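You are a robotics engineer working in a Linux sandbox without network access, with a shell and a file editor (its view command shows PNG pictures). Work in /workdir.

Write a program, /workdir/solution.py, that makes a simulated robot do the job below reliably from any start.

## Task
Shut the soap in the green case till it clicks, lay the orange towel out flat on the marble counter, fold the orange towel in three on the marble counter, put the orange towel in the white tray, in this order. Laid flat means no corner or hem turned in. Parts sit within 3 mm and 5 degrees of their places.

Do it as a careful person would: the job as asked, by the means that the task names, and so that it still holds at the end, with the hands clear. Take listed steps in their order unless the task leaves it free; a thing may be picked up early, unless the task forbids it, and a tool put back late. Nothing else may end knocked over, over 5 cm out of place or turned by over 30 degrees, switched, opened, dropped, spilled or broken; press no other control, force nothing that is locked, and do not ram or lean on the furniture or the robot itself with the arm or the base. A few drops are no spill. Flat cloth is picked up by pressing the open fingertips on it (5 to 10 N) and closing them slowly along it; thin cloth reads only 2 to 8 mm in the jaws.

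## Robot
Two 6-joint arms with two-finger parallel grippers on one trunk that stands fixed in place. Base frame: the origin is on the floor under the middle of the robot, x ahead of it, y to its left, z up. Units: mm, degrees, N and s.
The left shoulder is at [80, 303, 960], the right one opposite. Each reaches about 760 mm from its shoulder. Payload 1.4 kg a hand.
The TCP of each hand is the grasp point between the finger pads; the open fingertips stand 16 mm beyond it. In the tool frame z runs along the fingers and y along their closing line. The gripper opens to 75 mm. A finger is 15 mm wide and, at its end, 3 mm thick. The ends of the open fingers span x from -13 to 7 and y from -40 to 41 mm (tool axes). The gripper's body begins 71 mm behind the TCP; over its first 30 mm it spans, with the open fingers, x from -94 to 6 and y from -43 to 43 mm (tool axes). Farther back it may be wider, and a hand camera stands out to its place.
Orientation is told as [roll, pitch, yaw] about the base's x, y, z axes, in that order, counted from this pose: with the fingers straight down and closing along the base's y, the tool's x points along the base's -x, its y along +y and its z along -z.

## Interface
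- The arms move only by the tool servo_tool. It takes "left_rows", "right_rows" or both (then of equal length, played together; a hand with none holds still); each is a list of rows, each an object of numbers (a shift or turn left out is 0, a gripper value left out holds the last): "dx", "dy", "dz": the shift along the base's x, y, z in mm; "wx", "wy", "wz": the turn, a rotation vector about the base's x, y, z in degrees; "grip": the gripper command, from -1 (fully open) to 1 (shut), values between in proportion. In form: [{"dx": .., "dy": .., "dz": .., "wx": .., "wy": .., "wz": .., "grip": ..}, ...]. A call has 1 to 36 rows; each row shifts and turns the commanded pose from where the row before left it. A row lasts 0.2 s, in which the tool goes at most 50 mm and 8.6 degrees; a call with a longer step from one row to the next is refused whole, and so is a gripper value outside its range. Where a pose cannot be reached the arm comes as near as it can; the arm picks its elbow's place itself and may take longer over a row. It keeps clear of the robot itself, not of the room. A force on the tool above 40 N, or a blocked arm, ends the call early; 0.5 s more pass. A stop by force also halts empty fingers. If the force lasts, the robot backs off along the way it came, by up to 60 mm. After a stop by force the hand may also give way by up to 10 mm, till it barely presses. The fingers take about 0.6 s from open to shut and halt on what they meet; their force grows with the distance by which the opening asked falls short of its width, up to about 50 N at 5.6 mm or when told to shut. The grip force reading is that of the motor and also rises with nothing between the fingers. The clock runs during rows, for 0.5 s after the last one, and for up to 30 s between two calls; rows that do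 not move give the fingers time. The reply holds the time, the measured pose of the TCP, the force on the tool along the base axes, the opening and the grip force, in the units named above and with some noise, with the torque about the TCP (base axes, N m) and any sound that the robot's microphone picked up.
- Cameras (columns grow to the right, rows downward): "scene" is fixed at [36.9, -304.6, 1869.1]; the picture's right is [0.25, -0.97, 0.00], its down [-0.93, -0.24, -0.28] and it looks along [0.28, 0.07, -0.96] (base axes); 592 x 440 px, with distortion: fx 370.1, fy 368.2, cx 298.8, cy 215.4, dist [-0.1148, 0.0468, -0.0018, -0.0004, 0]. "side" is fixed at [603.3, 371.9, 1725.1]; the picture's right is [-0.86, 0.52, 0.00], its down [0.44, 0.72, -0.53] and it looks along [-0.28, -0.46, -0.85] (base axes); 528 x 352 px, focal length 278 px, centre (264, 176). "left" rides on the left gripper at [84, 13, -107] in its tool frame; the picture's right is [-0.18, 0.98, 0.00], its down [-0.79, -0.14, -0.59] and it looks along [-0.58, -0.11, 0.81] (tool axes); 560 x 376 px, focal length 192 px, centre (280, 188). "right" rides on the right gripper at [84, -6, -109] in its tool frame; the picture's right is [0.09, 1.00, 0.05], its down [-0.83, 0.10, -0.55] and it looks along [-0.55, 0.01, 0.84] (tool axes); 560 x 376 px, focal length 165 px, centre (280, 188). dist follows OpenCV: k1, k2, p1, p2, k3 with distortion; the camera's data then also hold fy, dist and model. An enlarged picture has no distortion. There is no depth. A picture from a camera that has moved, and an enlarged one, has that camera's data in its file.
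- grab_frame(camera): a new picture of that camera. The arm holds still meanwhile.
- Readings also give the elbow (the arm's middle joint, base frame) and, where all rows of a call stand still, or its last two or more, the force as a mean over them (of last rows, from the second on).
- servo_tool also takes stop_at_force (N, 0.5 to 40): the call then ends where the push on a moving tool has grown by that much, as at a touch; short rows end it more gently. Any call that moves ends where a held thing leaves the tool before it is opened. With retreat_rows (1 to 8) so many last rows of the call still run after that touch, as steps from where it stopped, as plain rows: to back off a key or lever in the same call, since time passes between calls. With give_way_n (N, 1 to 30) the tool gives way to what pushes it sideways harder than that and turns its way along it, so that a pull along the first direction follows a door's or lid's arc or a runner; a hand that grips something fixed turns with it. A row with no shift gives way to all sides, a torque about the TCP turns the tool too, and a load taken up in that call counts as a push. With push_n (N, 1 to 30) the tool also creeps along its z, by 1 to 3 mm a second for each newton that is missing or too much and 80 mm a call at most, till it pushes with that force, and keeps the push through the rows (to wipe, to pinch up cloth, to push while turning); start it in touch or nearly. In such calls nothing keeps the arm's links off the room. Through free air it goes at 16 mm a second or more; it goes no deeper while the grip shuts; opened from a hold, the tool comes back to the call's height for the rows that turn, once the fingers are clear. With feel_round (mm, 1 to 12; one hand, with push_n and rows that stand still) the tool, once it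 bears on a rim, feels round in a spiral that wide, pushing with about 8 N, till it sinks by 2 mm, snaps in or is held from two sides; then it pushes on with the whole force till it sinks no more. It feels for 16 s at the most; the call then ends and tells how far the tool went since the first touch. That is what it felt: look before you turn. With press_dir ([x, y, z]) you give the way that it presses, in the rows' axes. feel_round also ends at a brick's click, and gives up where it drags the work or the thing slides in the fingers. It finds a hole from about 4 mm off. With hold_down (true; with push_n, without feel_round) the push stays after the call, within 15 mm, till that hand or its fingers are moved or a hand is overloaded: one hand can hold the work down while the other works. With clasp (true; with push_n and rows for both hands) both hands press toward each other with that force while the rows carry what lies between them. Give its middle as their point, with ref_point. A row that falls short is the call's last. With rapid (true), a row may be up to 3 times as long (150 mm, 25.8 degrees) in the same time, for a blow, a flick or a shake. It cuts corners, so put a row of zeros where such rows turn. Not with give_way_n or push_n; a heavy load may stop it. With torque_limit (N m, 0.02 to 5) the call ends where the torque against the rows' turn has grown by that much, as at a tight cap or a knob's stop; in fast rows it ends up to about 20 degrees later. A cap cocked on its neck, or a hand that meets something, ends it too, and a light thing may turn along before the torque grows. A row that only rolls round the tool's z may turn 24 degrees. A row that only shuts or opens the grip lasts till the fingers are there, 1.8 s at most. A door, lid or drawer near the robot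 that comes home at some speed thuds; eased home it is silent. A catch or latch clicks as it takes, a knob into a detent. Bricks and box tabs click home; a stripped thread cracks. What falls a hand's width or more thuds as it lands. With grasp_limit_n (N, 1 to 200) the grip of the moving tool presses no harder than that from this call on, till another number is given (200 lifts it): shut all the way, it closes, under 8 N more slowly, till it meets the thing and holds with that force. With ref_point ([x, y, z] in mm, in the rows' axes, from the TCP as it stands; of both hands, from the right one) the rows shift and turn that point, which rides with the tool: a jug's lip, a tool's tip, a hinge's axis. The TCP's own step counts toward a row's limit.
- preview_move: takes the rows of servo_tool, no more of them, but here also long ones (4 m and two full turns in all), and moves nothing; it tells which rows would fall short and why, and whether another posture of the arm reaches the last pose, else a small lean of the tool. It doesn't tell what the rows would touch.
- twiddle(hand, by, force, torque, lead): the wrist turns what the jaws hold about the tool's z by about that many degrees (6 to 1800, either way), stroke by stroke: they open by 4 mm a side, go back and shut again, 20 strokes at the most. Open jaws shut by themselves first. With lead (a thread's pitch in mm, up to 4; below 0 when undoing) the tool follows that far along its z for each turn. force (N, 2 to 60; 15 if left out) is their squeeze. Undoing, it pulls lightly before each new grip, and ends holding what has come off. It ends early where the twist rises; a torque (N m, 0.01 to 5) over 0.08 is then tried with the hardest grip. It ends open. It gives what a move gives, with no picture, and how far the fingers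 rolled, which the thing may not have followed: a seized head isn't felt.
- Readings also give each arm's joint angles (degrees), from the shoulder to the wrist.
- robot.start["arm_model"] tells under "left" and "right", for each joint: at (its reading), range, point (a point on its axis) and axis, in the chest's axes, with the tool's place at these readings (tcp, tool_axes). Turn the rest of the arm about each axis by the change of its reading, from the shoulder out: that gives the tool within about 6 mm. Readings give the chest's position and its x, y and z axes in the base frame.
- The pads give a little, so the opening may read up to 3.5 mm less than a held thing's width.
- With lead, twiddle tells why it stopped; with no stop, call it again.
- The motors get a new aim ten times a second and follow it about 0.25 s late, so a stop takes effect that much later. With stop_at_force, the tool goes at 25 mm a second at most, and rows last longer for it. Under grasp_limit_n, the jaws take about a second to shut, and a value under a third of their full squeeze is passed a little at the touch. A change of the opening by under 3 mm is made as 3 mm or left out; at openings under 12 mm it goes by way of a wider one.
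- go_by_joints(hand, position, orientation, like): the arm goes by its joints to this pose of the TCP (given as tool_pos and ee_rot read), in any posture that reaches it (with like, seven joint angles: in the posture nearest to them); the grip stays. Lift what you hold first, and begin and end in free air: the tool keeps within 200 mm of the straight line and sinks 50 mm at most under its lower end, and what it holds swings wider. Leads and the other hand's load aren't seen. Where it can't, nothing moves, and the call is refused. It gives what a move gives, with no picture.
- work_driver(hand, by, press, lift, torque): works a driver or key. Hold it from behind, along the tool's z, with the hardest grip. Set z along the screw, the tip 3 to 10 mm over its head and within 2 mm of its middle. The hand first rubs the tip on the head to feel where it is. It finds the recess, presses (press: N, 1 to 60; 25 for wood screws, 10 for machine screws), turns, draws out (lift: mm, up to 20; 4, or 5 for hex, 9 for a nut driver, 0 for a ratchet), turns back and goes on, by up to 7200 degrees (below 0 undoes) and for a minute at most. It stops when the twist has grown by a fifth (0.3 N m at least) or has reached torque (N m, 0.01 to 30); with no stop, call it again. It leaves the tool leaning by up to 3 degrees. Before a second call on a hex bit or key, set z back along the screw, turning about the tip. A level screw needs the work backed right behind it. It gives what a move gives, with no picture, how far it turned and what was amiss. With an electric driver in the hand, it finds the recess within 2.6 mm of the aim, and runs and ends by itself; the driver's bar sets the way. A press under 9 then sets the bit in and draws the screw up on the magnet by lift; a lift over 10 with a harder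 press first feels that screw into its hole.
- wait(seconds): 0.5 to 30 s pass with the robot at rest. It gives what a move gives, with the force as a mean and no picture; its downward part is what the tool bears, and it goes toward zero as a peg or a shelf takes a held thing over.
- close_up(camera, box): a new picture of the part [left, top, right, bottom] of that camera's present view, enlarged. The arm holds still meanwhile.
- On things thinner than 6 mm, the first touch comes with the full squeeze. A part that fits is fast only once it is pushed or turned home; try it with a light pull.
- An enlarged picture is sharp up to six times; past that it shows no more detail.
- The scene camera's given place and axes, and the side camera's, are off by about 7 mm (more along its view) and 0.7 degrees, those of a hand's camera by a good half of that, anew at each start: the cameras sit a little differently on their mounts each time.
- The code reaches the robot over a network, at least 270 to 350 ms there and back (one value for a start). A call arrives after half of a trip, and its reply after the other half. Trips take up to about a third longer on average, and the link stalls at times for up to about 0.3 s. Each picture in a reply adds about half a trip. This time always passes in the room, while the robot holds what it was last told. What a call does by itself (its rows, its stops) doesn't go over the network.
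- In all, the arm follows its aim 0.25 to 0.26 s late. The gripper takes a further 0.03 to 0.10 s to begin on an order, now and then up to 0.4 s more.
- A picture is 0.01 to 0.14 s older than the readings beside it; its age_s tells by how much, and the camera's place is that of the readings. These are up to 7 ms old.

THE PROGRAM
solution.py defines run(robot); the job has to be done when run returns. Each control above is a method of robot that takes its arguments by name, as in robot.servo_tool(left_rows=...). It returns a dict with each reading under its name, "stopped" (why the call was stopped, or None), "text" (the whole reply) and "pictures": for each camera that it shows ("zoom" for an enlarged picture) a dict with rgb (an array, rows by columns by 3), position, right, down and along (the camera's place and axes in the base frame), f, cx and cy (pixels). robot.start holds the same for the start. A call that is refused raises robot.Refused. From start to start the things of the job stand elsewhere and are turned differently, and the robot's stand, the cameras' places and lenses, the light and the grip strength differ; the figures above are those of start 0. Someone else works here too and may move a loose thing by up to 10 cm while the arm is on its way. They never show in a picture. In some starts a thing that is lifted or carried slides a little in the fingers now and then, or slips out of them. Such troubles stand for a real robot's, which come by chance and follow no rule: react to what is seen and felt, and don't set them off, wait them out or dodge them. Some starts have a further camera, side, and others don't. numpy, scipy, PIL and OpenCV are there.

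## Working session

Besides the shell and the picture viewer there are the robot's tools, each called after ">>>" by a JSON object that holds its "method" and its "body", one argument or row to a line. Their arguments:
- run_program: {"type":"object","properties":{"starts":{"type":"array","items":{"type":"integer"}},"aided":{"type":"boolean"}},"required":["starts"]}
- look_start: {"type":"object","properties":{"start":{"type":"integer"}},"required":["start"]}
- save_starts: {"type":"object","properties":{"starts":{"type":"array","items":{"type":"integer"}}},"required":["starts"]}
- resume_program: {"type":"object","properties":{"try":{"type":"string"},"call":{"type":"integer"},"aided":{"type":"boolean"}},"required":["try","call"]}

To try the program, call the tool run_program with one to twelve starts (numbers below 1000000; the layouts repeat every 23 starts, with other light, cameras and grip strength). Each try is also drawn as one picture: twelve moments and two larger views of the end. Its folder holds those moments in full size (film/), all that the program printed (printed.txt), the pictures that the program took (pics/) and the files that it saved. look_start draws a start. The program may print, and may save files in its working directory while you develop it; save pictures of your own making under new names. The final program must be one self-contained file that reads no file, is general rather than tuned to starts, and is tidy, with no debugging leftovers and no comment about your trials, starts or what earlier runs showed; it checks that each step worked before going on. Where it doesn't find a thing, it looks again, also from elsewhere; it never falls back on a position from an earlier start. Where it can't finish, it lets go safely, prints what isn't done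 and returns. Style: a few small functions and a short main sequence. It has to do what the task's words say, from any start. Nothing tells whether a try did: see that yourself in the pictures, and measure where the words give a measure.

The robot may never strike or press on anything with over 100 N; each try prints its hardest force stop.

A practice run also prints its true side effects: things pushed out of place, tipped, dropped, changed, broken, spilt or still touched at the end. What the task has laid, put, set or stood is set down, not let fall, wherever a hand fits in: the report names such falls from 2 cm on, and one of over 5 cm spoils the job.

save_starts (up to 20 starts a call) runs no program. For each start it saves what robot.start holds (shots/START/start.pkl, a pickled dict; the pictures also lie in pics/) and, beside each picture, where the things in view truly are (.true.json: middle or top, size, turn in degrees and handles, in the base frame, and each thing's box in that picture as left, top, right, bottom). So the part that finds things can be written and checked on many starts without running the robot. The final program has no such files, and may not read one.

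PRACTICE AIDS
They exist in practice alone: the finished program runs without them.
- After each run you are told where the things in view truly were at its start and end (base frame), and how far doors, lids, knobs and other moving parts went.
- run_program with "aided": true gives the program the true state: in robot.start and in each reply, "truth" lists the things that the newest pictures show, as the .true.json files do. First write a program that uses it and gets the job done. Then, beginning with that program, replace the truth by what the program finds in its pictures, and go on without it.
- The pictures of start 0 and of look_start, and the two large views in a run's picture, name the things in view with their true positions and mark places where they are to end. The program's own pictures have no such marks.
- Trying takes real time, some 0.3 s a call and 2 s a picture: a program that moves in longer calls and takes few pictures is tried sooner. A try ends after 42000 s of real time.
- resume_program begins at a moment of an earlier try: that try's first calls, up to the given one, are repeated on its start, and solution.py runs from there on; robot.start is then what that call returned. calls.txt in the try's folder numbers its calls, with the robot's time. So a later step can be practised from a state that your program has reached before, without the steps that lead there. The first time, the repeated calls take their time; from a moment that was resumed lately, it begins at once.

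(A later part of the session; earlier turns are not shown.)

```bash
cd /workdir; cat src/c_counter.py
```

```text
from b_see import *


# ---------------------------------------------------------------- the counter

LENGTH, WIDTH = 390.0, 240.0                 # of the towel
HAND_BOX = np.array([[-94, -50, -260], [110, 50, -87]])         # round a hand's body and camera, in tool axes
LEVEL = 765.0                                # the counter's level in the top views, to which the hands calibrate
CRUISE = 945.0                               # with the fingertips at this level a hand passes over everything


def orange_cloth(view, where):
    """Mask of the large orange thing near the middle of a top view, or None."""
    bright, red, yellow = shades(view.rgb, where)
    warm, remote = red + yellow, 300 + np.linalg.norm(view.points - view.points.mean((0, 1)), axis=-1)
    vivid = where & (red > 0.1) & (yellow > 0.1) & (warm + red > 0.77)
    cores = blobs(grown(vivid, -4 / view.step), 5000 / view.step**2)
    if not cores:
        return None
    core = max(cores, key=lambda blob: np.sum((warm[blob] / remote[blob])**2))
    warm, red = warm / np.median(warm[core]), red / np.median(red[core])
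    rich = ((warm > 0.45) & (red > 0.5) | (warm > 0.8) & (red > 0.3)) & (yellow > 0.03) & grown(core, 25 / view.step)
    rich &= where | view.seen & (bright > np.median(bright[core]) - 0.3)
    return ndimage.binary_fill_holes(blobs(grown(grown(rich, -1.5), 1.5))[0])


def front_edge(view):
    """A point on the counter's front edge, and the heading that leads from it onto the counter."""
    bright, red, yellow = shades(view.rgb, view.seen)
    marble = view.seen & (bright > -0.35) & (np.abs(red) < 0.08) & (np.abs(yellow) < 0.14)
    tone = (bright - np.abs(red) - np.abs(yellow)).astype(np.float32)
    middle, best = view.points.mean((0, 1)), []
    depth, length = np.meshgrid(np.arange(-400, 200, view.step), np.arange(-700, 700, 8.0))
    for angle in np.arange(-15, 15, 0.25):
        pixels = view.pixel(middle + depth[..., None] * toward(angle) + length[..., None] * toward(angle + 90))
        tones, bare = sample(tone, pixels), sample(marble.astype(np.float32), pixels)
        inside = ndimage.uniform_filter1d(bare, 4, axis=1)[:, 7:]
        scores = (np.clip(np.abs(tones[:, 4:-3] - tones[:, :-7]) - 0.03, 0, 0.15) * inside).mean(0)
        best.append((scores.max(), angle, depth[0, scores.argmax() + 3]))
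    _, angle, depth = max(best)
    return middle + depth * toward(angle), angle


class Counter:
    """The marble top, with places on it told as depth from its front edge, side along that edge, and height."""

    def __init__(self, robot, hands):
        self.robot, self.hands = robot, hands
        park(hands)
        self.origin, self.yaw = front_edge(self.overview())
        self.axes = rot(UP * self.yaw)
        self.find_room()
        hands[0].post = hands[1].post = self.find_post()
        self.chart = survey(robot, self.at(170, self.end - 320), (250, 440))
        depth, side, _ = np.moveaxis(self.local(self.chart.points), -1, 0)
        self.chart.pattern = veins(self.chart)[0] * (depth > 20) * (side > self.end - 580)

    def at(self, depth, side, height=0.0):
        return self.origin + self.axes @ [depth, side, height]

    def local(self, points):
        return (points - self.origin) @ self.axes

    def behind_edge(self, view):
        return view.seen & (self.local(view.points)[..., 0] > 0)

    def overview(self):
        return TopView([500, 0, LEVEL], (420, 1000), 3).add(self.robot.grab_frame(camera="scene")["pictures"]["scene"])

    def views(self, middle, half, step=1.0):
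        """Top views of a place, for as long as more are wanted: by the scene camera, wider, and by a hand's."""
        yield survey(self.robot, middle, half, step)
        yield survey(self.robot, middle, np.add(half, 100), step)
        hand = nearest(self.hands, middle)
        wrist = np.interp(np.linalg.norm(middle - hand.root), [450, 850], [85, 58])
        hand.play(hand.swing_to([heading(middle - hand.root), -10, 90, wrist, 0, 0]))
        view = TopView(middle, np.add(half, 100), step).add(hand.picture())
        park(self.hands)
        yield view

    def look(self):
        """Takes the hands away and returns a fresh top view of the towel, with its mask and its points."""
        park(self.hands)
        rough = self.overview()
        towel = orange_cloth(rough, self.behind_edge(rough))
        for view in self.views(self.at(150, -300) if towel is None else rough.points[towel].mean(0), (220, 300)):
            view.towel = orange_cloth(view, self.behind_edge(view))
            if view.towel is not None:
                self.view, view.cloth = view, view.points[view.towel]
                return view
        raise Failed("the towel is not in sight")

    def find_room(self):
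        """Notes the things round the towel, and the left end, the middle and the far side of the room they leave."""
        close, view = self.look(), self.overview()
        places, (bright, red, yellow) = self.local(view.points), shades(view.rgb, self.behind_edge(view))
        taken = (np.abs(red + yellow) > 0.17) | (np.abs(red) > 0.15) | (bright < -0.7)
        taken &= view.seen & (places[..., 0] > 20) & ~view.under_towel(close)
        taken = grown(grown(taken, -3), 3)
        self.things, self.case, self.rim = places[taken], places[taken & (red < -0.15)], np.zeros((0, 3))
        heap, sides = self.local(close.cloth)[:, 1], self.things[self.things[:, 0] < 170, 1]
        self.end = sides[sides > heap.max() + 50].min(initial=heap.min() + 650)
        self.middle = np.clip(self.local(np.zeros(3))[1], self.end - 340, self.end - 230)
        behind = self.things[np.abs(self.things[:, 1] - self.middle) < LENGTH / 2 + 10, 0]
        self.far = np.clip(behind.min(initial=300) - 3, WIDTH - 8, WIDTH + 18)

    def find_post(self):
        """Points along the blue lever that stands upright behind the soap's board, if there is one."""
        view = survey(self.robot, self.at(350, self.end + 20, 55), 130, 2)
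        _, red, yellow = shades(view.rgb, view.seen)
        for lever in blobs((red + yellow < -0.27) & (red < -0.06) & (yellow < -0.06), 80)[:1]:
            distances = np.linalg.norm((view.points[lever] - view.eye + 200 * self.axes[:, 0])[:, :2], axis=1)
            foot = view.points[lever][distances < distances.min() + 35].mean(0)
            return np.linspace(foot, foot + self.axes @ [0, -30, 190], 12)
        return np.zeros((0, 3))


class Hand(Arm):
    """An arm that checks by its camera where its fingertips truly are."""

    def __init__(self, robot, side):
        super().__init__(robot, side)
        self.mount, self.post = np.zeros(3), np.zeros((0, 3))

    def clearance(self, tip, axes):
        """How much more than a safe distance the hand's body keeps from the post."""
        points = (self.post - tip) @ axes
        return np.linalg.norm(points - np.clip(points, *HAND_BOX), axis=1).min(initial=np.inf) - 26

    def slack(self, tip, axes):
        return min(super().slack(tip, axes), self.clearance(tip, axes))

    def yaw(self):
        return heading(self.goal[1][:, 1]) - 90

    def picture(self, points=None, margin=20):
        """A picture from the hand's camera, enlarged round these points in the tool frame if any are given."""
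        if points is None:
            camera = self.robot.grab_frame(camera=self.side)["pictures"][self.side]
        else:
            whole, (tip, axes) = self.robot.start["pictures"][self.side], self.reading(self.robot.start)
            pixels = project(whole, self.root + tip + points @ axes.T)
            box = np.clip([pixels.min(0) - margin, pixels.max(0) + margin], 0, whole["rgb"].shape[1::-1])
            camera = self.robot.close_up(camera=self.side, box=box.ravel().tolist())["pictures"]["zoom"]
        (read, read_axes), (tip, axes) = self.reading(), self.pose()
        seat = (camera["position"] - self.root - read) @ read_axes + self.mount
        return moved_camera(camera, tip + axes @ seat, axes @ read_axes.T @ camera_axes(camera))

    def find_fingertips(self):
        error = mount_error(self.picture(OPEN_TIPS, 32), *self.pose())
        if error is not None:
            self.mount = self.mount + error
        return error is not None

    def sight(self, chart):
        """Corrects the hand's pose by the marble's veins; tells whether they were recognised."""
        camera, (tip, axes) = self.picture(), self.pose()
        found = locate_camera(camera, chart)
        if found is None or found["matches"] < 30:
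            DBG("sight", found and found["matches"])
            return False
        turn = rotvec(camera_axes(found) @ camera_axes(camera).T)
        shift = found["position"] + rot(turn) @ (tip - camera["position"]) - tip
        DBG("sight", self.side, found["matches"], shift, turn)
        if np.linalg.norm(turn) > (2.5 if self.error.any() else 12):
            return False
        self.correct(tip + shift, rot(turn) @ axes, 0.6 + (50 / found["matches"])**3)
        return True

    def calibrate(self, counter, spot):
        """Finds out, over a bare spot of the marble, where the fingertips truly are: by sight, then by touch."""
        axes = self.leaning(spot, tool_axes(heading(spot - self.root), 5))
        self.play([grip_row(75)] + self.travel(spot + 70 * UP, axes))
        if not (self.find_fingertips() and self.sight(counter.chart)):
            return False
        self.play([grip_row(10)] + self.line(spot + 15 * UP, speed=100) + self.line(spot - 10 * UP, speed=30))
        height = self.pose()[0][2] - spot[2] - 3 * abs(axes[2, 0])
        DBG("say", "mount", self.mount, "touch", height.round(1), axes[2, 0].round(2))
        self.move(spot + 70 * UP, speed=100)
        self.mount += np.clip(height, -8, 8) * axes[2]
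        self.error[8] -= np.clip(height, -8, 8)
        self.goal = self.forward(self.aim)
        return True

    def leaning(self, tip, axes):
        """These axes, leaned outward as far as the reach to tip and the post demand, and back from the trunk."""
        for lean in np.arange(0, 85, 1.5):
            leaned = rot(toward(heading(tip - self.root) - 90) * lean) @ axes
            _, _, elbow, wrist, _, _ = self.joints(tip, leaned)
            reached = elbow > LOW[2] + np.interp(tip[2], [850, 1200], [5, 25]) and wrist < HIGH[3] - 2
            if reached and (lean > 30 or self.clearance(tip, leaned) > 0):
                break
        return next((back for lean in range(0, 31, 2) for back in [rot([0, lean, 0]) @ leaned]
                     if self.room(tip, back) > 0), leaned)

    def rise(self, level=CRUISE):
        """Rows that take the fingertips straight up to this level, if they are well below it."""
        above = np.r_[self.goal[0][:2], level]
        return self.line(above, self.leaning(above, self.goal[1])) if self.goal[0][2] < level - 30 else []

    def travel(self, tip, axes):
        """Rows that take the fingertips up, over, and down to tip."""
        above = np.r_[tip[:2], CRUISE]
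        return self.rise() + self.swing_to(self.joints(above, self.leaning(above, axes))) + self.line(tip, axes)


def nearest(hands, *places):
    return min(hands, key=lambda hand: max(np.linalg.norm(place - hand.root) for place in places))


def park(hands):
    """Swings the arms up and out to the sides, clear of the counter and of the scene camera's view."""
    rows = [hand.rise() + hand.swing_to([75 * np.sign(hand.root[1]), 0, 95, 80, 0, 0]) for hand in hands]
    if max(map(len, rows)) > 1:
        together(hands, rows)
    for hand in hands:
        DBG("sight", "park", hand.side, hand.aim + hand.bias - hand.posture(), hand.bias)
        if np.abs(hand.aim + hand.bias - hand.posture()).max() > 2.5:
            hand.resync()
```

```bash
cd /workdir; cat src/f_soap.py
```

```text
from e_fold import *


# ---------------------------------------------------------------- the soap and its case

Shape = namedtuple("Shape", "size radius profile")           # the profile lists heights and insets of the wall
Part = namedtuple("Part", "shape foot axes")                 # its x axis runs along its length
Transfer = namedtuple("Transfer", "flaw hand hold part place")   # the hold is the fingertips' pose in the part's axes
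SOAP = Shape((62, 36, 22), 5, ((0, 5), (1.5, 1.5), (5, 0), (17, 0), (20.6, 1.3), (22, 4.5)))
CASE = Shape((84, 56, 18), 8.1, ((0, 3.4), (1.5, 1), (5, 0), (10.3, 0), (18, 3.9)))
LID = Shape((84, 56, 20), 7.2, ((0, 0.9), (3.4, 0), (15.6, 0), (18.7, 1.4), (20, 4.8)))
BOARD = Shape((240, 110, 6), 5, ((0, 0), (6, 0)))


def surface(shape):
    """Points on the rounded corners of a shape, counted from the middle of its foot."""
    ways = np.array([toward(quarter + angle) for quarter in range(0, 360, 90) for angle in (1, 30, 60, 89)])
    centres = np.sign(ways) * (np.array(shape.size) / 2 - shape.radius)
    return np.concatenate([centres + (shape.radius - inset) * ways + height * UP for height, inset in shape.profile])


def placed(part, points=None):
    """Points given in the part's own axes, or else its surface, in the base frame."""
    return part.foot + (surface(part.shape) if points is None else points) @ part.axes.T


def contour(camera, part, cover):
    """Points of the part, in its own axes, along its outline where the cover leaves it free; and its normals there."""
    pixels = project(camera, placed(part))
    hull = cv2.convexHull(np.float32(pixels), returnPoints=False)[:, 0]
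    hull = np.r_[hull, hull[0]]
    sides = np.diff(pixels[hull], axis=0)
    run = np.r_[0, np.cumsum(np.linalg.norm(sides, axis=1))]
    marks = (np.arange(200) + 0.5) / 200 * run[-1]
    normals = (sides[:, ::-1] * [1, -1] / np.diff(run)[:, None])[np.searchsorted(run, marks) - 1]
    points = np.column_stack([np.interp(marks, run, values) for values in surface(part.shape)[hull].T])
    if cover is None:
        return points, normals
    hull = cv2.convexHull(np.float32(project(camera, placed(cover))))
    inside = np.array([cv2.pointPolygonTest(hull, pixel, True) for pixel in project(camera, placed(part, points))])
    free = inside <= max(-5, np.sort(inside)[10])
    return points[free], normals[free]


def edge_strength(tones, pixels, normals, sigma):
    """How surely, from 0 to 1, the tones drop at these pixels along the normals."""
    smooth = blur(tones, sigma)
    steps = (sample(smooth, pixels - sigma * normals) - sample(smooth, pixels + sigma * normals)).clip(0).sum(-1)
    return steps / (steps + 0.05)


def refine(camera, guess, cover=None, search=20):
    """The part moved till its outline fits the picture; None if it is not about there."""
    red, green, blue = np.moveaxis(np.log(camera["rgb"] + 6.0), -1, 0)
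    tones = np.dstack([green, -green, red - blue, blue - red] if guess.shape is SOAP else [(green - red) / 5] * 2)
    scale, middle = camera["f"] / ((guess.foot - camera["position"]) @ camera["along"]), guess.shape.size[2] / 2

    def moved(change):
        return raised(shifted(guess, *change[:2], middle)._replace(axes=guess.axes @ rot(change[3:])), -middle)

    def drawn(change):
        return project(camera, placed(moved(change), points * (1 + change[2] / 100)))

    def misses(change):
        return np.sum((drawn(change) - edges) * normals, 1)[seen] / scale

    (points, normals), steps = contour(camera, guess, cover), np.linspace(-search, search, 27)
    shifts = np.array(list(product(steps, steps, [0])))
    strengths = edge_strength(tones, project(camera, placed(guess, points + shifts[:, None])), normals, 0.9 * scale)
    change = np.r_[shifts[strengths.mean(1).argmax()], 0, 0, 0]
    stiffness = np.array([0, 0, 0.1, 3, 3, 0] if cover else [0, 0, 0.1, 0.08, 0.08, 0])
    for search in (5, 3, 2):
        (points, normals), offsets = contour(camera, moved(change), cover), np.arange(-search, search, 0.1)[:, None]
        pixels = drawn(change) + scale * offsets[:, None] * normals
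        strengths = edge_strength(tones, pixels, normals, 1.3) * (1 - 0.02 * np.abs(offsets))
        edges, seen = pixels[strengths.argmax(0), np.arange(len(points))], strengths.max(0) > 0.25
        change = optimize.least_squares(lambda c: np.r_[misses(c), np.tile(c * stiffness, 10)], change,
                                        loss="cauchy", f_scale=search / 4).x
    share = np.sum(np.abs(misses(change)) < 1.2) / len(points)
    DBG("fit", camera, guess, cover, change, drawn(change), edges, seen, scale, share)
    part, ray = moved(change), guess.foot - camera["position"]
    nearer = ray * change[2] / 100 / (1 + (ray[2] / 200)**2)
    return part._replace(foot=part.foot - nearer) if share > 0.5 and abs(change[2]) < 10 else None


def find_part(view, fill, shape, level, least=0.026):
    """The part of this shape whose rim at this level fits a top view best; or None. And the pixels it takes."""
    score, middle, yaw = find_oblong(view, fill, shape.size, np.arange(-90, 90, 3))
    part = Part(shape, middle, rot(UP * yaw))
    DBG("say", "  |", "part", "%.3f" % score)
    if score < least:
        return None, np.zeros_like(view.seen)
    return part._replace(foot=view.lowered(middle, level)), covers(part, view.points, 0)


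def find_parts(counter, view):
    """The board, the soap, the case and the lid in a top view, with None for those that do not show."""
    bright, red, yellow = shades(view.rgb, view.seen)
    relief, level = blur(np.abs(blur(bright, 1) - blur(bright, 3)), 1), counter.origin[2]
    over = counter.behind_edge(view)
    green = over & (red < -0.15) & (yellow > -0.05)
    cream = over & (bright > -0.3) & (np.abs(red + yellow - 0.1) < 0.25) & (red > -0.1)
    soap, soapy = find_part(view, cream / (1 + (relief / 0.03)**2), SOAP, level + 24)
    wood = np.where(grown(green | soapy, 2), 0.7, np.clip(16 * (red + yellow) * over - 2, -2, 1))
    (board, _), parts = find_part(view, wood, BOARD, level + 4, 0.012), {SOAP: soap}
    for _ in range(2):
        whole = ndimage.binary_fill_holes(green | grown(soapy, 3) & grown(green, 8))
        part, inside = find_part(view, whole, LID, level + 15)
        if part:
            shape, green = CASE if relief[grown(inside, -5)].mean() > 0.018 else LID, green & ~grown(inside, 2)
            parts.setdefault(shape, part._replace(shape=shape))
    for part in filter(None, parts.values()):
        part.foot[2] = level + BOARD.size[2] * (min(2 * overlap(part, board), 1)**0.4 if board else 1)
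    DBG("parts", counter, view, parts, board)
    return board, parts[SOAP], parts.get(CASE), parts.get(LID)


def borne(part, board):
    """Of a hundred points spread over the part's foot, those that lie over the board."""
    points = placed(part, np.mgrid[-4.5:5, -4.5:5, :1].reshape(3, -1).T / 9.5 * part.shape.size)
    return points[covers(board, points, 0)]


def overlap(part, board):
    return len(borne(part, board)) / 100


def turned(part, degrees):
    return part._replace(axes=part.axes @ rot(UP * degrees))


def shifted(part, *shift):
    return part._replace(foot=placed(part, np.array(shift)))


def raised(part, height):
    return shifted(part, 0, 0, height)


def levelled(part):
    middle = part.shape.size[2] / 2
    return raised(raised(part, middle)._replace(axes=rot(UP * heading(part.axes[:, 0]))), -middle)


def covers(part, points, margin):
    """For each point, whether it lies over the part's outline grown by this margin."""
    return np.all((np.abs((points - part.foot) @ part.axes) < np.array(part.shape.size) / 2 + margin)[..., :2], -1)


def reach_for(hand, part, hold, margin=1):
    """The pose in which the hand has this hold on the part, and how far both must tilt outward for the reach."""
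    for tilt in range(0, 16, 3):
        axes = rot(toward(heading(part.foot - hand.root) - 90) * tilt) @ part.axes
        tip, axes = part.foot + axes @ hold[0], axes @ hold[1]
        if all(hand.slack(tip + rise * UP, axes) > margin for rise in (-8, 55)):
            break
    return tip, axes, tilt


def plan_transfer(hands, part, place, height=6, awkward=False):
    """A hand and a hold at this height with which it reaches both, each turned end for end to suit it; or None.

    An awkward hold, askew and more tilted, reaches farther."""
    options = []
    for hand, lean, skew in product(hands, range(-10, 31, 5), (0, -20, 20) if awkward else [0]):
        hold = UP * (height + abs(lean) / 12), tool_axes(skew, lean)
        tilts, turns = zip(*[min((reach_for(hand, turned(end, turn), hold, 3)[2], turn) for turn in (0, 180))
                             for end in (part, place)])
        if tilts[0] <= 6 + 6 * awkward and tilts[1] <= 3 * (part.shape is SOAP) + 6 * awkward:
            flaw = tilts[0] + 3 * tilts[1] + abs(lean - 5) / 5 + abs(skew) / 4
            options.append(Transfer(flaw, hand, hold, *map(turned, (part, place), turns)))
    return min(options, key=lambda option: option.flaw, default=None)


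def inspect(hand, part, cover=None, search=20):
    """The part as the hand's camera shows it, or None if it is not about there."""
    tip, axes = hand.pose()
    return refine(hand.picture((placed(part) - tip) @ axes, 10 + search), part, cover, search)


def held(hand, hold, shape):
    tip, axes = hand.pose()
    return Part(shape, tip - axes @ hold[1].T @ hold[0], axes @ hold[1].T)


def seen_hold(hand, hold, shape):
    """The hold as the hand's camera shows it, for the part may slide in the fingers."""
    seen, (tip, axes) = inspect(hand, held(hand, hold, shape), search=8), hand.pose()
    return ((tip - seen.foot) @ seen.axes, seen.axes.T @ axes) if seen else hold


def hover(hand, part, hold, height, within=np.inf):
    """Brings the hand so far above its hold on the part."""
    tip, axes, _ = reach_for(hand, part, hold)
    return hand.move(tip + height * UP, axes, 80) and hand.settle(within)


def release(hand, opening):
    """Opens the fingers and draws them up."""
    hand.play([grip_row(opening)] + hand.line(hand.goal[0] + 45 * UP, speed=70))
    DBG("true", hand, "free")


def take(counter, plan, lift):
    """Grips the part and lifts it so far; returns the plan with the part as it lay and the true hold, or None."""
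    _, hand, hold, part, _ = plan
    width, (tip, axes, _) = part.shape.size[1], reach_for(hand, part, hold)
    DBG("say", "take", plan.flaw, hand.side, rotvec(hold[1] @ DOWN)[1].round())
    skew = abs(hold[1][0, 1])
    hand.play([grip_row(width + 12 + 20 * skew)] + hand.travel(tip + 55 * UP, axes))
    hand.sight(counter.chart)
    part = inspect(hand, part)
    part = part and levelled(part)
    if part and hover(hand, part, hold, 22, 2) and hover(hand, part, hold, 0, 1.5):
        hand.play([grip_row(0)], grasp_limit_n=25)
        tip, axes = hand.pose()
        axes = part.axes.T @ axes
        got = (tip - part.foot) @ part.axes, rot(np.degrees(np.cross(axes[:, 1], hold[1][:, 1]))) @ axes
        DBG("shut", hand)
        if abs(hand.width() - width) < 4 + 15 * skew and hover(hand, part, hold, lift):
            return plan._replace(part=part, hold=seen_hold(hand, got, part.shape))
    release(hand, width + 12)
    return None


def set_down(plan, place, lift):
    """Sets what the hand still holds down at a place."""
    if plan.hand.width() > 30 and hover(plan.hand, place, plan.hold, lift):
        hover(plan.hand, place, plan.hold, -2)
    release(plan.hand, max(plan.hand.width(), plan.part.shape.size[1]) + 12)


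def move_part(counter, plan, lift):
    plan = plan and take(counter, plan, lift)
    if plan:
        set_down(plan, plan.place, lift)


def bring(counter, plan, steps):
    """Carries the part over the case and lowers the fingertips by sight to these heights.

    Returns the case and how far the part is off its middle; or None and infinity."""
    plan = take(counter, plan, 46)
    if not plan:
        return None, np.inf
    _, hand, hold, part, case = plan
    for height, within in steps:
        for _ in range(4):
            gap = height + abs(5 * hold[1][2, 0]) - hold[0][2]
            arrived = hover(hand, case, hold, gap, within)
            hold = seen_hold(hand, hold, SOAP) if arrived and part.shape is SOAP else hold
            load = held(hand, hold, part.shape)
            case = arrived and inspect(hand, case, load, gap / 2)
            if not case:
                hand.move(np.r_[hand.goal[0][:2], part.foot[2] + hold[0][2] + 46], speed=80)
                set_down(plan, part, 46)
                return None, np.inf
            miss = np.linalg.norm((load.foot - case.foot - gap * UP) * [1, 1, 0.5])
            if miss < within + 0.5:
                break
        DBG("true", hand, "down")
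    return case, miss


def put_soap_in(counter, plan):
    """Lets the soap go with the fingertips just over the rim; tells whether it was well aimed."""
    hand, width, (case, miss) = plan.hand, SOAP.size[1], bring(counter, plan, ((54, 4), (36, 1.5), (23.5, 1)))
    if case:
        hand.play([grip_row(width + 5)] + hand.line(hand.goal[0] + 12 * UP, speed=40) + [{}, grip_row(width - 8)])
        release(hand, width + 5)
    return miss < 2.5


def square_up(hand, hold, case, extra):
    """Squeezes lid and case flush at their sides and pushes the lid's end flush, so that it drops over the lip."""
    hand.play([grip_row(75)])
    hover(hand, case, hold, -1, 2)
    hand.play([grip_row(0)], grasp_limit_n=10)
    DBG("true", hand, "squeezed")
    release(hand, 72)
    hand.play([grip_row(20)])
    for along, height in ((-68, 45), (-68, 17), (extra - 45, 17), (-58, 19), (-58, 45)):
        hover(hand, shifted(case, along, 0, 0), hold, height, 3)
    DBG("true", hand, "pushed")


def press_home(hand, case):
    """Presses on the middle of the lid, harder and harder, until it clicks."""
    top = raised(case, 32).foot
    hand.play(hand.line(top + 18 * UP, speed=80) + hand.line(top, speed=40))
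    for force in (6, 12, 18, 24, 30):
        if "snap" in hand.heard or not hand.play(hand.bear_down(force) + [{}]):
            break
    DBG("true", hand, force)
    hand.play(hand.bear_down(0) + [{}] + hand.line(top + 50 * UP, speed=100))
    return "snap" in hand.heard


def put_lid_on(counter, plan, extra):
    """Lays the lid on, a little short, pushes it flush, so much extra, and presses it home; tells whether it clicks."""
    hand = plan.hand
    hand.heard, (case, _) = "", bring(counter, plan, ((54, 4), (30, 1)))
    if case:
        hand.move(hand.goal[0] - 10 * UP - (3.5 + extra) * case.axes[:, 0], speed=40)
        hand.settle(1.5, 3)
        DBG("true", hand, "down")
        square_up(hand, plan.hold, case, extra)
    return bool(case) and press_home(hand, shifted(case, 5, 0, 0))


def lies_inside(counter, soap, case, within):
    """Whether the soap lies flat and square in the case, within this distance of its middle."""
    if not covers(case, placed(soap), 0).all():
        return False
    pixels = project(counter.robot.start["pictures"]["scene"], placed(case))
    box = np.r_[pixels.min(0) - 15, pixels.max(0) + 15].tolist()
    camera = counter.robot.close_up(camera="scene", box=box)["pictures"]["zoom"]
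    seat = raised(case, 4)._replace(shape=SOAP)
    case, soap = refine(camera, case, seat, 5), refine(camera, seat, None, 8)
    DBG("say", "seen", case and soap and np.r_[((levelled(soap).foot - case.foot) @ case.axes)[:2], rotvec(soap.axes @ case.axes.T)[2]])
    return bool(case and soap and np.linalg.norm((levelled(soap).foot - case.foot)[:2]) < within
                and abs(rotvec(soap.axes @ case.axes.T)[2]) < within + 2)


def on_board(board, part):
    return (part.foot - board.foot) @ board.axes


def slide_part(counter, hand, board, part, top, goal):
    """Slides a part to goal by pressing on it, where the board bears it, at this height over its foot."""
    spot = top * UP
    if part.shape is LID and overlap(part, board) > 0.2:
        spot += borne(part, board).mean(0) - part.foot
    poise_to_slide(counter, hand, part.foot + spot, goal - part.foot, 20)
    part = inspect(hand, part)
    if part:
        slide(hand, levelled(part).foot + spot, (goal - part.foot) * [1, 1, 0], 7)


def is_free(part, others, margin):
    return not any(covers(a, placed(b), margin).any() for other in others for a, b in ((part, other), (other, part)))


def nearest_place(hand, board, part, others):
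    """The free place on the board that is nearest to the arm, with the part's length turned toward it."""
    feet = placed(board, np.array(list(product(range(-76, 77, 8), (-16, 0, 16), [2]))))
    places = (Part(part.shape, foot, rot(UP * heading(foot - hand.root)))
              for foot in sorted(feet, key=lambda foot: np.linalg.norm(foot - hand.root)))
    return next((place for place in places if is_free(place, others, 10)), part)


def slide_goal(board, part, others):
    """How far the part can be slid toward the front: along the board, or round it if it lies beside it."""
    x, y, z = on_board(board, part)
    x, y = (-70, 0) if overlap(part, board) > 0.15 else (max(x - 100, -70), y) if y < -95 else (max(x - 50, 170), -110)
    feet = np.linspace(part.foot, shifted(board, x, y, z).foot, 25)
    blocked = (foot for foot, ahead in zip(feet, feet[1:]) if not is_free(part._replace(foot=ahead), others, 6))
    return next(blocked, feet[-1])


def fetch(counter, hands, board, part, parts):
    """Carries a part to where it is easier to reach, or slides it nearer; tells whether either could be done."""
    others = [other for other in parts if not covers(part, other.foot, 0)]
    hand = nearest(hands, board.foot)
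    height, top = {SOAP: (12, 22), CASE: (4, 6 if len(others) == 2 else 26), LID: (6, 20)}[part.shape]
    place, goal = nearest_place(hand, board, part, others), slide_goal(board, part, others)
    if np.linalg.norm(place.foot - part.foot) < 25 and abs(place.axes[:, 0] @ part.axes[:, 1]) < 0.45:
        return False
    can_slide = np.linalg.norm(goal - part.foot) > 20
    plan = plan_transfer(hands, part, place, height, not can_slide)
    if plan:
        move_part(counter, plan, 32)
    elif can_slide:
        slide_part(counter, nearest(hands, part.foot), board, part, top, goal)
    return bool(plan or can_slide)


def steady_case(counter, hands, board, soap, case):
    """Slides the case onto the board or off it if it teeters on its edge; tells whether it had to."""
    share, (x, y, _) = overlap(case, board), on_board(board, case)
    if 0 < share < 0.7:
        goal = (np.clip(x, -75, 75), 0) if share > 0.2 else (x + 15 * np.sign(x) * (abs(x) > 120), 1.2 * y)
        top = 26 if covers(case, soap.foot, 0) else 6
        slide_part(counter, nearest(hands, case.foot), board, case, top, shifted(board, *goal, 0).foot)
    return 0 < share < 0.7


def make_room(counter, plan, board, case, lid):
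    """Slides the case or the lid aside if it is in the way of the fingers; tells whether it had to."""
    part = plan.part
    fingers = part.foot + np.outer([1, -1], part.axes[:, 1]) * (part.shape.size[1] / 2 + 4)
    for other in (case, lid):
        if covers(other, fingers, 5).any() and not covers(other, part.foot, 0):
            moved, other = (lid, case) if part.shape is LID else (other, part)
            goal = moved.foot + 15 * unit(moved.foot - other.foot)
            slide_part(counter, plan.hand, board, moved, 20 if moved is lid else 6, goal)
            return True
    return False


def look_for_soap(counter, hands, lid_moved):
    """The board, the soap, the case and the lid; the soap and the case are None while the lid covers them."""
    park(hands)
    for view in counter.views(counter.at(190, counter.end + 50, 15), 230):
        board, soap, case, lid = find_parts(counter, view)
        if board and lid and lid_moved and (case is None or covers(case, lid.foot, 0)):
            return board, None, None, lid
        if board and soap and case and lid:
            if covers(case, soap.foot, 0):
                soap.foot[2] = case.foot[2] + (4 if covers(case, placed(soap), -1).all() else 9)
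            return board, soap, case, lid
    raise Failed("the soap, its case or its lid is not in sight")


def shut_soap(counter, hands):
    """Puts the soap into its case and presses the lid on until it clicks."""
    lid_place, inside = None, False
    for attempt in range(DBG("tries", 24)):
        board, soap, case, lid = look_for_soap(counter, hands, lid_place)
        if not case:
            move_part(counter, plan_transfer(hands, raised(lid, 15), lid_place), 35)
            inside = False
            continue
        if steady_case(counter, hands, board, soap, case):
            continue
        inside = inside and lies_inside(counter, soap, case, 2.5 + attempt / 10)
        part, height = (lid, 6) if inside else (soap, 15.5 if covers(case, soap.foot, 0) else 14)
        plan = plan_transfer(hands, part, case, height)
        if (not plan or inside and overlap(case, board) == 0) and any(
                fetch(counter, hands, board, thing, (soap, case, lid)) for thing in (case, part)):
            continue
        if not plan:
            raise Failed("the soap, its case or its lid is out of reach")
        if make_room(counter, plan, board, case, lid):
            continue
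        if not inside:
            inside = put_soap_in(counter, plan)
        elif put_lid_on(counter, plan, 3 if lid_place else 0):
            return
        else:
            lid_place = lid
    raise Failed("the lid does not click shut")
```

```bash
cd /workdir; cat dev/harness.py dev/hooks.py dev/h_base.py dev/mk.sh dev/tw.sh dev/ed.py; cat dev/t85.py
```

```text
import sys; sys.path[:0]=['/workdir/dev','/workdir/src']
from g_main import *
from hooks import wrap,S
import pickle,dbg
def setup(robot):
    H=Hand(robot,'left'),Hand(robot,'right')
    if robot.start['time_s']>5:
        d,hs=pickle.load(open('/workdir/dev/cal%d.pkl'%dbg.startno(),'rb'));C=Counter.__new__(Counter);C.__dict__.update(d,robot=robot,hands=H)
        for h,x in zip(H,hs): h.error,h.doubt,h.mount=x;h.resync()
        C.look();S['C']=C;H[0].post=H[1].post=C.find_post()
        return C,H
    C=S['C']=Counter(robot,H)
    for h in H: calibrate(C,h)
    pickle.dump(({k:v for k,v in C.__dict__.items() if k not in('robot','hands','view')},[(h.error,h.doubt,h.mount) for h in H]),open('cal.pkl','wb'))
    print('room',C.end.round(),C.middle.round(),C.far.round(),'robot',C.local(np.zeros(3)))
    return C,H
@wrap
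def run(robot):
    C,H=setup(robot)
    try: shut_soap(C,H);S['say']='click %ds'%max(h.reply['time_s'] for h in H)
    except Failed as e: S['say']=str(e)
    stow_towel(C,H);S['say']+=' done %ds'%max(h.reply['time_s'] for h in H)
import numpy as np,pickle,sys,traceback
import dbg
S={'n':0}
def DBG(what,*a):
    if what=='variant': return dbg.startno()%2
    if what=='press':
        h,tip=a;p,R=h.pose();print('  pinch',h.side,'at',S['C'].local(tip)[:2].round(),'yaw',round((h.yaw()+180)%360-180),'lean',round(np.degrees(np.arccos(-h.goal[1][2,2]*.99999))),'err',p-tip,h.reply[h.side+'_contact_force'][2],end=' ')
        if S.get('oc') is not None: d=np.linalg.norm((S['oc']-tip)[:,:2],axis=1);print('c%d %.0f'%(d.argmin(),d.min()),end=' ')
    if what=='where':
        t=dbg.things(S['robot'].grab_frame(camera='scene')).get('orange towel');C=S['C']
        print('   tip',C.local(a[0].pose()[0]).astype(int),*(C.local(np.array(t['own_corners'])).astype(int) if t else []))
    if what=='say': print(*a)
    if what=='stopped' and len(a)>1: open('short.txt','a').write(a[0]['text']+repr(a[1])+'\n')
    if what=='stopped': print('stopped:',(a[0]['stopped'] or '')[:75],[l for l in a[0]['text'].split('\n') if 'out of reach' in l])
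    if what=='shut': print('w',a[0].width())
    if what=='snap': print();dbg.snap(S['robot'],*a)
    if what=='look':
        C,cs=a[:2];S['C']=C;v=C.view;t=dbg.things(S['robot'].grab_frame(camera='scene')).get('orange towel');S['n']+=1
        dbg.draw(v,'look %s'%(t and t['lies_open']),cs,*a[2:]);S['oc']=t and np.array(t['own_corners'])
        print('LOOK d%d'%dbg._n[0],v.towel.sum(),*([t['lies_open'],t['top_z'],C.local(S['oc']).astype(int).tolist()] if t else []))
        S.setdefault('open',[]).append(t and t['lies_open']);S['t']=t
        pickle.dump((v.rgb.astype('u1'),v.origin,C.origin,C.yaw,t),open('look%02d.pkl'%S['n'],'wb'))
def wrap(fn):
    def run(robot):
        S['robot']=robot;out=sys.stdout;sys.stdout=open('log.txt','w',buffering=1);msg=''
        if robot.start['time_s']>1:
            st=dict(robot.wait(seconds=.5));st['pictures']={c:robot.grab_frame(camera=c)['pictures'][c] for c in ('scene','left','right','side')};robot.start=st
        try: fn(robot)
        except Exception as e: traceback.print_exc(file=sys.stdout);msg=repr(e)
        sys.stdout=out;print(S.get('open'),S.get('say',''),msg)
    return run
_DBG=DBG
def DBG(what,*a):
    if what=='fit':
        import cv2
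        cam,guess,cover,ch,px,edges,seen,scale,share=a;im=cam['rgb'].copy();n={22:'soap',18:'case',20:'lid'}[guess.shape.size[2]]
        for p,s,e in zip(px,seen,edges): cv2.circle(im,tuple((p*16).astype(int)),8,(255,255,0) if s and np.linalg.norm(p-e)<1.2*scale else (255,0,0),-1,cv2.LINE_AA,4)
        S['fit']=im;S['edges']=edges[seen&(np.linalg.norm(px-edges,axis=1)<2*scale)];S['scale']=scale;S['ch']=ch;S['share']=share
        if 'robot' in S:
            print(' ',n,'%.0f %.0f %d%% t%d %d'%(*ch[:3],np.hypot(*ch[3:5]),100*share),end=';');dbg._n[0]+=1;cv2.imwrite('d%02d.png'%dbg._n[0],im[...,::-1])
            pickle.dump((cam,guess.shape.size,guess.foot,guess.axes,cover and (cover.shape.size,cover.foot,cover.axes)),open('ref%02d.pkl'%dbg._n[0],'wb'))
        return
    if what=='parts':
        C,v,parts,board=a;S['C']=C;T=dbg.things(S['robot'].grab_frame(camera='scene'));S['n']+=1
        import cv2;from f_soap import surface
        pickle.dump((v.rgb.astype('u1'),v.origin,C.origin,C.yaw,T),open('parts%02d.pkl'%S['n'],'wb'))
        import copy;v=copy.copy(v);v.rgb=v.rgb.copy()
        for p in filter(None,[board,*parts.values()]): cv2.polylines(v.rgb,[cv2.convexHull(v.pixel(p.foot+surface(p.shape)@p.axes.T).round().astype('i4'))],True,{22:(255,0,0),18:(0,0,255),20:(255,0,255),6:(0,0,0)}[p.shape.size[2]],1)
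        dbg.draw(v,'parts');return
    if what=='inspect':
        import cv2;from a_arm import rotvec
        h,p,q,sh=a;print('  i',{22:'soap',18:'case',20:'lid'}.get(p.shape.size[2]),(q.foot-p.foot)[:2].round(),round(sh,2),end=' ');dbg._n[0]+=1;cv2.imwrite('d%02d.png'%dbg._n[0],S['fit'][...,::-1])
        pickle.dump((S['cam'],h.pose(),p.shape.size,p.foot,p.axes),open('fit%02d.pkl'%dbg._n[0],'wb'));return
    if what=='joints':
        from a_arm import arm_joints,rotvec
        h=a[0];q=arm_joints(*h.reading());p,R=h.forward(q);W=np.r_[h.reply[h.side+'_contact_force'],h.reply[h.side+'_torque']]
        tau=np.array([np.r_[(h.forward(q+d)[0]-p)*.0573,rotvec(h.forward(q+d)[1]@R.T)]@W for d in np.eye(6)]);print('  dq',q-arm_joints(*h.sent),'tau',tau);return
    if what=='path': return S.get('path',a[0])
    if what=='rounds': return S.get('rounds',3)
    if what=='look':
        from d_towel import cloth_corners,rectangle,ripple
        C=S['C']=a[0];v=C.view
        if S.get('v') is v: return
        S['v']=v;r=S['robot'].grab_frame(camera='scene');t=dbg.things(r).get('orange towel');S['n']+=1
        dbg.draw(v,'%s'%(t and t['lies_open']),cloth_corners(v));S['oc']=t and np.array(t['own_corners']);s=rectangle(C)
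        print('\nLOOK d%d'%dbg._n[0],'%ds %.2f %dx%d g%d r%.2f'%(max(h.reply['time_s'] for h in C.hands),len(v.cloth)/93600,*s[2:],ripple(v)),*([t['lies_open'],C.local(S['oc']).astype(int).tolist()] if t else []))
        S.setdefault('open',[]).append(round(len(v.cloth)/93600,2))
        pickle.dump((v.rgb.astype('u1'),v.origin,C.origin,C.yaw,t),open('look%02d.pkl'%S['n'],'wb'));return
    if what=='true' and a[1]=='slid' and S.get('v'): return print('slid',a[0].pose()[0]-a[0].goal[0])
    if what=='tries': return S.get('tries',24)
    if what=='sight': print(*a,file=open('sight.txt','a'));return len(a)==1 and print('ns',end=' ')
    if what=='near':
        import cv2;from f_soap import placed,raised,CASE
        h,p=a;tip,ax=h.pose();c=raised(p,-13);cam=h.picture((placed(c)-tip)@ax,30);dbg._n[0]+=1;cv2.imwrite('d%02d.png'%dbg._n[0],cam['rgb'][...,::-1])
        pickle.dump((cam,h.pose(),c.shape.size,c.foot,c.axes),open('near%02d.pkl'%dbg._n[0],'wb'));return
    if what=='offset': return a[0]._replace(foot=a[0].foot+a[0].axes@S.get('offset',[0,0,0])) if a[1].size[2]==20 else a[0]
    if what=='true':
        from a_arm import rot,UP,wrapped
        h=a[0];r=S['robot'].grab_frame(camera=h.side);T=dbg.things(r);c=T.get('green soap case') or S.get('case');S['case']=c
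        print('  ',a[1],dbg.extra(h.reply) or '',end=' ');sg=1 if not c or rot(UP*(c['yaw']+90))[:,0]@h.goal[1][:,0]<0 else np.array([-1,-1,1])
        for n in('soap case lid','small soap cake'):
            t=T.get(n)
            if t and c and np.linalg.norm(np.subtract(t['centre'],c['centre'])[:2])<40: print(n[-4:],np.subtract(t['centre'],c['centre'])@rot(UP*(c['yaw']+90))*sg,wrapped(t['yaw']-c['yaw'],180),t['tilt'],end=' ');break
        print(*(['case',c and (c['centre'],c['yaw'],c['tilt'])] if a[1] in('slid','pushed','squeezed') else []),*([T['soap case lid']['centre'],T['soap case lid']['yaw']] if a[1]=='slid' and 'soap case lid' in T else []));return
    return _DBG(what,*a)
import sys; sys.path[:0]=['/workdir/dev','/workdir/src']
from g_main import *
from hooks import wrap,S
import pickle,dbg
def setup(robot):
    H=Hand(robot,'left'),Hand(robot,'right');together(H,[[grip_row(75)]]*2)
    if robot.start['time_s']>5:
        d,hs=pickle.load(open('/workdir/dev/cal%d.pkl'%dbg.startno(),'rb'));C=Counter.__new__(Counter);C.__dict__.update(d,robot=robot,hands=H)
        for h,x in zip(H,hs): h.error,h.doubt,h.mount=x;h.resync()
        C.look();S['C']=C;H[0].post=H[1].post=C.find_post()
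        return C,H
    C=S['C']=Counter(robot,H)
    for h in H: calibrate(C,h)
    pickle.dump(({k:v for k,v in C.__dict__.items() if k not in('robot','hands','view')},[(h.error,h.doubt,h.mount) for h in H]),open('cal.pkl','wb'))
    print('room',C.end.round(),C.middle.round(),C.far.round(),'robot',C.local(np.zeros(3)))
    return C,H
#!/bin/bash
cat > /workdir/solution.py <<F
import sys; sys.path[:0]=['/workdir/dev','/workdir/src']
from x_fold import *
@wrap
def run(robot):
    C,H=setup(robot)
    $1
F
#!/bin/bash
# one line per look: tw.sh RUN [start]
for d in /workdir/runs/$1_start${2:-*}; do echo "== ${d##*/}"; grep -vE "^  \||^mount|^  File|^    |^Traceback" $d/log.txt | sed -n '/^room/p;/^LOOK/,$p' | sed -E 's/err \[[^]]*\] [-0-9.]+//; s/pinch left at/L/; s/pinch right at/R/; s/yaw /y/; s/lean /l/; s/stopped: stopped in row [0-9]+//; s/; the command.*//' | ( [ -z "$CO" ] && sed -E 's/\[\[.*\]\]//' || cat ) | tr '\n' ' ' | sed -E 's/LOOK /\n/g; s/ +/ /g; s/\.0\b//g; s/\[ /[/g; s/\. / /g; s/,//g; s/\.\]/]/g' | cut -c1-${W:-230} | head -${N:-40}; echo; done
import re
def sub(f,a,b,n=1):
    f='/workdir/'+f;s=open(f).read();assert a in s,(f,a);open(f,'w').write(s.replace(a,b,n))
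def cut(f,name,new):
    f='/workdir/'+f;s=open(f).read();i=s.index('\ndef %s('%name)+1;e=s.index('\n',i)+1;j=re.search(r'^\S',s[e:],re.M);k=e+j.start() if j else len(s)
    open(f,'w').write(s[:i]+(new.strip('\n')+'\n\n\n' if new else '')+s[k:])
from t41 import *
import tops,re
def c127(i):
    n,f,zs,hs=tops.looks('074_start127')[i];v=TopView([500,-100,765],(220,300),1.)
    for z in zs[:4]: v.add(tops.pic(z))
    v.add(tops.pic(f));C,_,_=load('076_start127',1);C.view=v;v.towel=orange_cloth(v,C.behind_edge(v));v.cloth=v.points[v.towel];return C
def measure(C,turn):
    v=C.view;s=rectangle(C);way,away=toward(s.yaw+turn),toward(s.yaw);corner=s.middle-s.wide/2*way-s.deep/2*away
    a,b=np.meshgrid(np.arange(45.,130,2),np.arange(22.,88),indexing='ij')
    tones=sample(blur(np.log(v.rgb[...,1]+6),1.2),v.pixel(corner+a[...,None]*away+b[...,None]*way))
    return np.median(np.abs(np.gradient(tones,axis=1)).max(1))
out=[]
for f in sorted(glob.glob('/workdir/runs/0[3-7]*/look*.pkl')):
    t=pickle.load(open(f,'rb'))[4]
    if not t or not(.62<t['lies_open']<.75 or .3<t['lies_open']<.42): continue
    C,t=loadlook(f);v=C.view;v.cloth=v.points[v.towel];s=rectangle(C)
    for th,turn in((2,-90),(1,90)):
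        if has_thirds(s,th) and s.middle[1]<150: out.append((round(1000*measure(C,turn)),th,f[14:-4].replace('_start',':').replace('look','')))
for i,th,turn in((9,2,-90),(11,1,90)): out.append((round(1000*measure(c127(i),turn)),th,'127'))
out.sort();print([o[0] for o in out]);print(out[-16:])
```

```bash
cd /workdir; cat src/b_see.py | sed -n 1,120p; ls dev | tr '\n' ' '; cat dev/t87.py dev/t41.py
```

```text
from a_arm import *


# ---------------------------------------------------------------- pictures

def project(camera, points):
    """Pixel coordinates of points in the base frame."""
    local = (np.asarray(points, float) - camera["position"]) @ camera_axes(camera)
    x, y = (local[..., i] / np.maximum(local[..., 2], 1.0) for i in (0, 1))
    if "dist" in camera:
        k1, k2, p1, p2, k3 = camera["dist"]
        r = np.minimum(x * x + y * y, 2.0)
        gain = 1 + k1 * r + k2 * r**2 + k3 * r**3
        x, y = x * gain + 2 * p1 * x * y + p2 * (r + 2 * x * x), y * gain + p1 * (r + 2 * y * y) + 2 * p2 * x * y
    return np.stack([camera["f"] * x + camera["cx"], camera.get("fy", camera["f"]) * y + camera["cy"]], -1) - 0.5


def camera_axes(camera):
    return np.column_stack([camera["right"], camera["down"], camera["along"]])


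def sample(image, pixels):
    pixels = np.asarray(pixels, np.float32)
    return cv2.remap(image, pixels[..., 0], pixels[..., 1], cv2.INTER_LINEAR, borderMode=cv2.BORDER_REPLICATE)


def in_picture(camera, pixels, margin=0):
    return np.all((pixels >= margin) & (pixels <= np.array(camera["rgb"].shape[1::-1]) - 1 - margin), -1)


class TopView:
    """Pictures laid onto a level plane round a point; columns run along x, rows along y."""

    def __init__(self, middle, half, step):
        self.origin, self.step = np.asarray(middle, float) - np.r_[np.broadcast_to(half, 2), 0], step
        columns, rows = (2 * np.broadcast_to(half, 2) / step).astype(int)
        self.points = self.place(np.stack(np.meshgrid(np.arange(columns), np.arange(rows)), -1))
        self.rgb = np.zeros((rows, columns, 3), np.float32)
        self.seen = np.zeros((rows, columns), bool)

    def add(self, camera):
        pixels = project(camera, self.points)
        new = in_picture(camera, pixels, 1) & ~self.seen
        self.rgb[new] = sample(camera["rgb"], pixels)[new]
        self.seen, self.eye = self.seen | new, camera["position"]
        return self

    def place(self, pixels):
        pixels = np.asarray(pixels, float)
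        return self.origin + self.step * np.concatenate([pixels, 0 * pixels[..., :1]], -1)

    def lowered(self, place, level):
        """Where a point at this level lies that shows at this place in the view."""
        ray = np.r_[place[:2], self.origin[2]] - self.eye
        return self.eye + ray * (level - self.eye[2]) / ray[2]

    def pixel(self, points):
        return (np.asarray(points)[..., :2] - self.origin[:2]) / self.step

    def under_towel(self, close):
        """Where in this view the towel of a closer view lies, with a margin."""
        return grown(sample(np.uint8(close.towel), close.pixel(self.points)) > 0, 4)


def survey(robot, middle, half, step=1.0):
    """A sharp top view, pieced together from close-ups of the scene camera."""
    view, scene = TopView(middle, half, step), robot.start["pictures"]["scene"]
    size = np.array(scene["rgb"].shape[1::-1], float)
    tile = 0.9 * size * min(1.0, step * scene["f"] / np.linalg.norm(scene["position"] - middle))
    pixels = project(scene, view.points[::8, ::8]).reshape(-1, 2)
    pixels = pixels[in_picture(scene, pixels)]
    if len(pixels) == 0:
        return view
    low, high = np.maximum(pixels.min(0) - 4, 0), np.minimum(pixels.max(0) + 4, size)
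    tile = (high - low) / np.ceil((high - low) / tile - 0.15).clip(1)
    for cell in np.unique((pixels - low) // tile, axis=0):
        box = np.r_[np.maximum(low + cell * tile - 3, 0), np.minimum(low + (cell + 1) * tile + 3, size)]
        view.add(robot.close_up(camera="scene", box=box.tolist())["pictures"]["zoom"])
    return view


def blur(image, sigma):
    return cv2.GaussianBlur(np.asarray(image, np.float32), (0, 0), sigma)


def grown(mask, radius):
    """The mask grown by so many pixels; shrunk if the radius is negative."""
    if radius < 0:
        return ~grown(~mask, -radius)
    return cv2.distanceTransform((~mask).astype(np.uint8), cv2.DIST_L2, 5) <= radius


def blobs(mask, least=1):
    """The connected parts of a mask with at least so many pixels, largest first."""
    _, labels, stats, _ = cv2.connectedComponentsWithStats(mask.astype(np.uint8))
    return [labels == i for i in 1 + np.argsort(-stats[1:, 4]) if stats[i, 4] >= least]


def outline(mask):
    contours, _ = cv2.findContours(mask.astype(np.uint8), cv2.RETR_EXTERNAL, cv2.CHAIN_APPROX_NONE)
    return max(contours, key=len)[:, 0].astype(np.float32)


def shades(rgb, where=None):
    """Brightness, redness (against green) and yellowness (green against blue), as logs relative to the marble."""
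    logs = np.log(blur(rgb, 0.7) + 6)
    values = np.stack([logs.max(-1), logs[..., 0] - logs[..., 1], logs[..., 1] - logs[..., 2]], -1)
    pale = values.reshape(-1, 3)[::7] if where is None else values[where][::7]
    pale = pale[(np.abs(pale[:, 1] - 0.05) < 0.3) & (pale[:, 1] + pale[:, 2] < 0.5)]
    if len(pale) > 20:
        values -= np.median(pale[pale[:, 0] > np.percentile(pale[:, 0], 95) - 0.45], 0)
    return np.moveaxis(values, -1, 0)


def veins(view):
    """The marble's pattern in a top view, and where bare marble shows."""
    bright, red, yellow = shades(view.rgb, view.seen)
    bare = grown(view.seen & (bright > -0.6) & (np.abs(red) < 0.13) & (np.abs(yellow) < 0.2), -3)
    weight, tint = bare.astype(np.float32), red + yellow - 0.5 * bright
    fine, coarse = (blur(tint * weight, s) / (blur(weight, s) + 1e-3) for s in (1.2, 5.0))
__pycache__ build.py cal115.pkl cal117.pkl cal120.pkl cal121.pkl cal13.pkl cal15.pkl cal18.pkl cal2.pkl cal27.pkl cal3.pkl cal45.pkl cal5.pkl dbg.py dg.sh e1.py ed.py exp_flat1.py exp_flat2.py fake.py geo.py h_base.py h_tray.py harness.py hooks.py lib.py looks.py mk.sh mont.py pick.py posts.pkl seq.py sg.sh sheet.py sheet2.py st.py strip.sh t1.py t10.py t11.py t12.py t13.py t14.py t15.py t16.py t17.py t18.py t19.py t2.py t20.py t21.py t22.py t23.py t24.py t25.py t26.py t27.py t3.py t4.py t40.py t41.py t42.py t43.py t44.py t45.py t46.py t47.py t48.py t49.py t5.py t50.py t6.py t60.py t61.py t62.py t63.py t64.py t7.py t70.py t71.py t72.py t73.py t74.py t75.py t8.py t80.py t81.py t82.py t83.py t84.py t85.py t86.py t87.py t88.py t89.py t9.py t90.py tops.py tw.sh x_fold.py x_stack.py x_stack2.py from t41 import *
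import re,d_towel
from t64 import steps
def get(r,n):
    fs=sorted(glob.glob(f'/workdir/runs/{r}/look*.pkl'),key=lambda f:int(re.findall(r'\d+',f)[-1]))
    return load(r,int(re.findall(r'\d+',fs[n-1])[-1]))
if __name__=='__main__':
 for r,o in steps('05[349]*'):
  for n,(p,x) in enumerate(zip(o,o[1:]),2):
    if p[0][-1]=='x' and x[0]=='D':
        C,H,t=get(r,n);cs=cloth_corners(C.view);ends=towel_ends(C.view);print(r.replace('_start',':'),n,'gain %.2f'%(x[1]/p[1]),end=' ')
        for k,e in enumerate(ends):
            c=next((c for c in cs if np.linalg.norm(c.place-e.place)<60),None);print('|','LR'[k],'nocorner' if c is None else '',end='');c=c or e
            for d in cs:
                L=np.linalg.norm(d.place-c.place)
                if d.flaw<1.2 and 300<L<425:
                    pr=(c,d) if k==0 else (d,c);h=hidden_hem(C.view,c.place,d.place);inw=45 if lies_behind(*pr) else 135
                    pl=[plan_pinch(C,hand,q,wrapped(C.yaw-s*inw-q.inward),C.at(100,C.middle+s*165)) for hand,q,s in zip(H,pr,(1,-1))]
                    print(' %d h%d'%(L,100*h),[p and int(p.flaw) for p in pl],end='')
        print()
import sys,glob,pickle; sys.path[:0]=['/workdir/dev','/workdir/src']
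from t27 import *
import dbg
class R: pass
def load(run,n):
    d,hs=pickle.load(open(f'/workdir/runs/{run}/cal.pkl' if glob.glob(f'/workdir/runs/{run}/cal.pkl') else '/workdir/dev/cal%s.pkl'%run.split('start')[1],'rb'))
    C,t=loadlook(f'/workdir/runs/{run}/look{n:02d}.pkl');C.case=C.rim=np.zeros((0,3));C.__dict__.update(d);v=C.view;v.cloth=v.points[v.towel]
    r=R();r.start=pickle.load(open('/workdir/shots/5/start.pkl','rb'));H=Hand(r,'left'),Hand(r,'right')
    for h,x in zip(H,hs): h.error,h.doubt,h.mount=x;h.resync()
    return C,H,t
if __name__=='__main__':
  for n in (4,8,13):
    C,H,t=load('052_start27',n);cs=cloth_corners(C.view)
    print(n,[(round(c.flaw,1),C.local(c.place)[:2].round()) for c in cs]);p=hem_pair(C,H,cs)
    print(p and [(round(q.flaw,1),C.local(q.tip).round(),round(q.yaw),q.lean,round(q.turn)) for q in p])
    if not p:
      c=min(cs,key=lambda c:C.local(c.place)@[1,-1,0]);tip=c.place+33*toward(c.inward);h=H[0];print(C.local(tip),C.local(h.root),C.yaw)
      for yaw in heading(tip-h.root)+np.arange(-110,111,10):
        l=least_lean(h,tip,yaw);print(round(yaw),l,l<99 and crowding(C,tip,yaw,l),end='; ')
```

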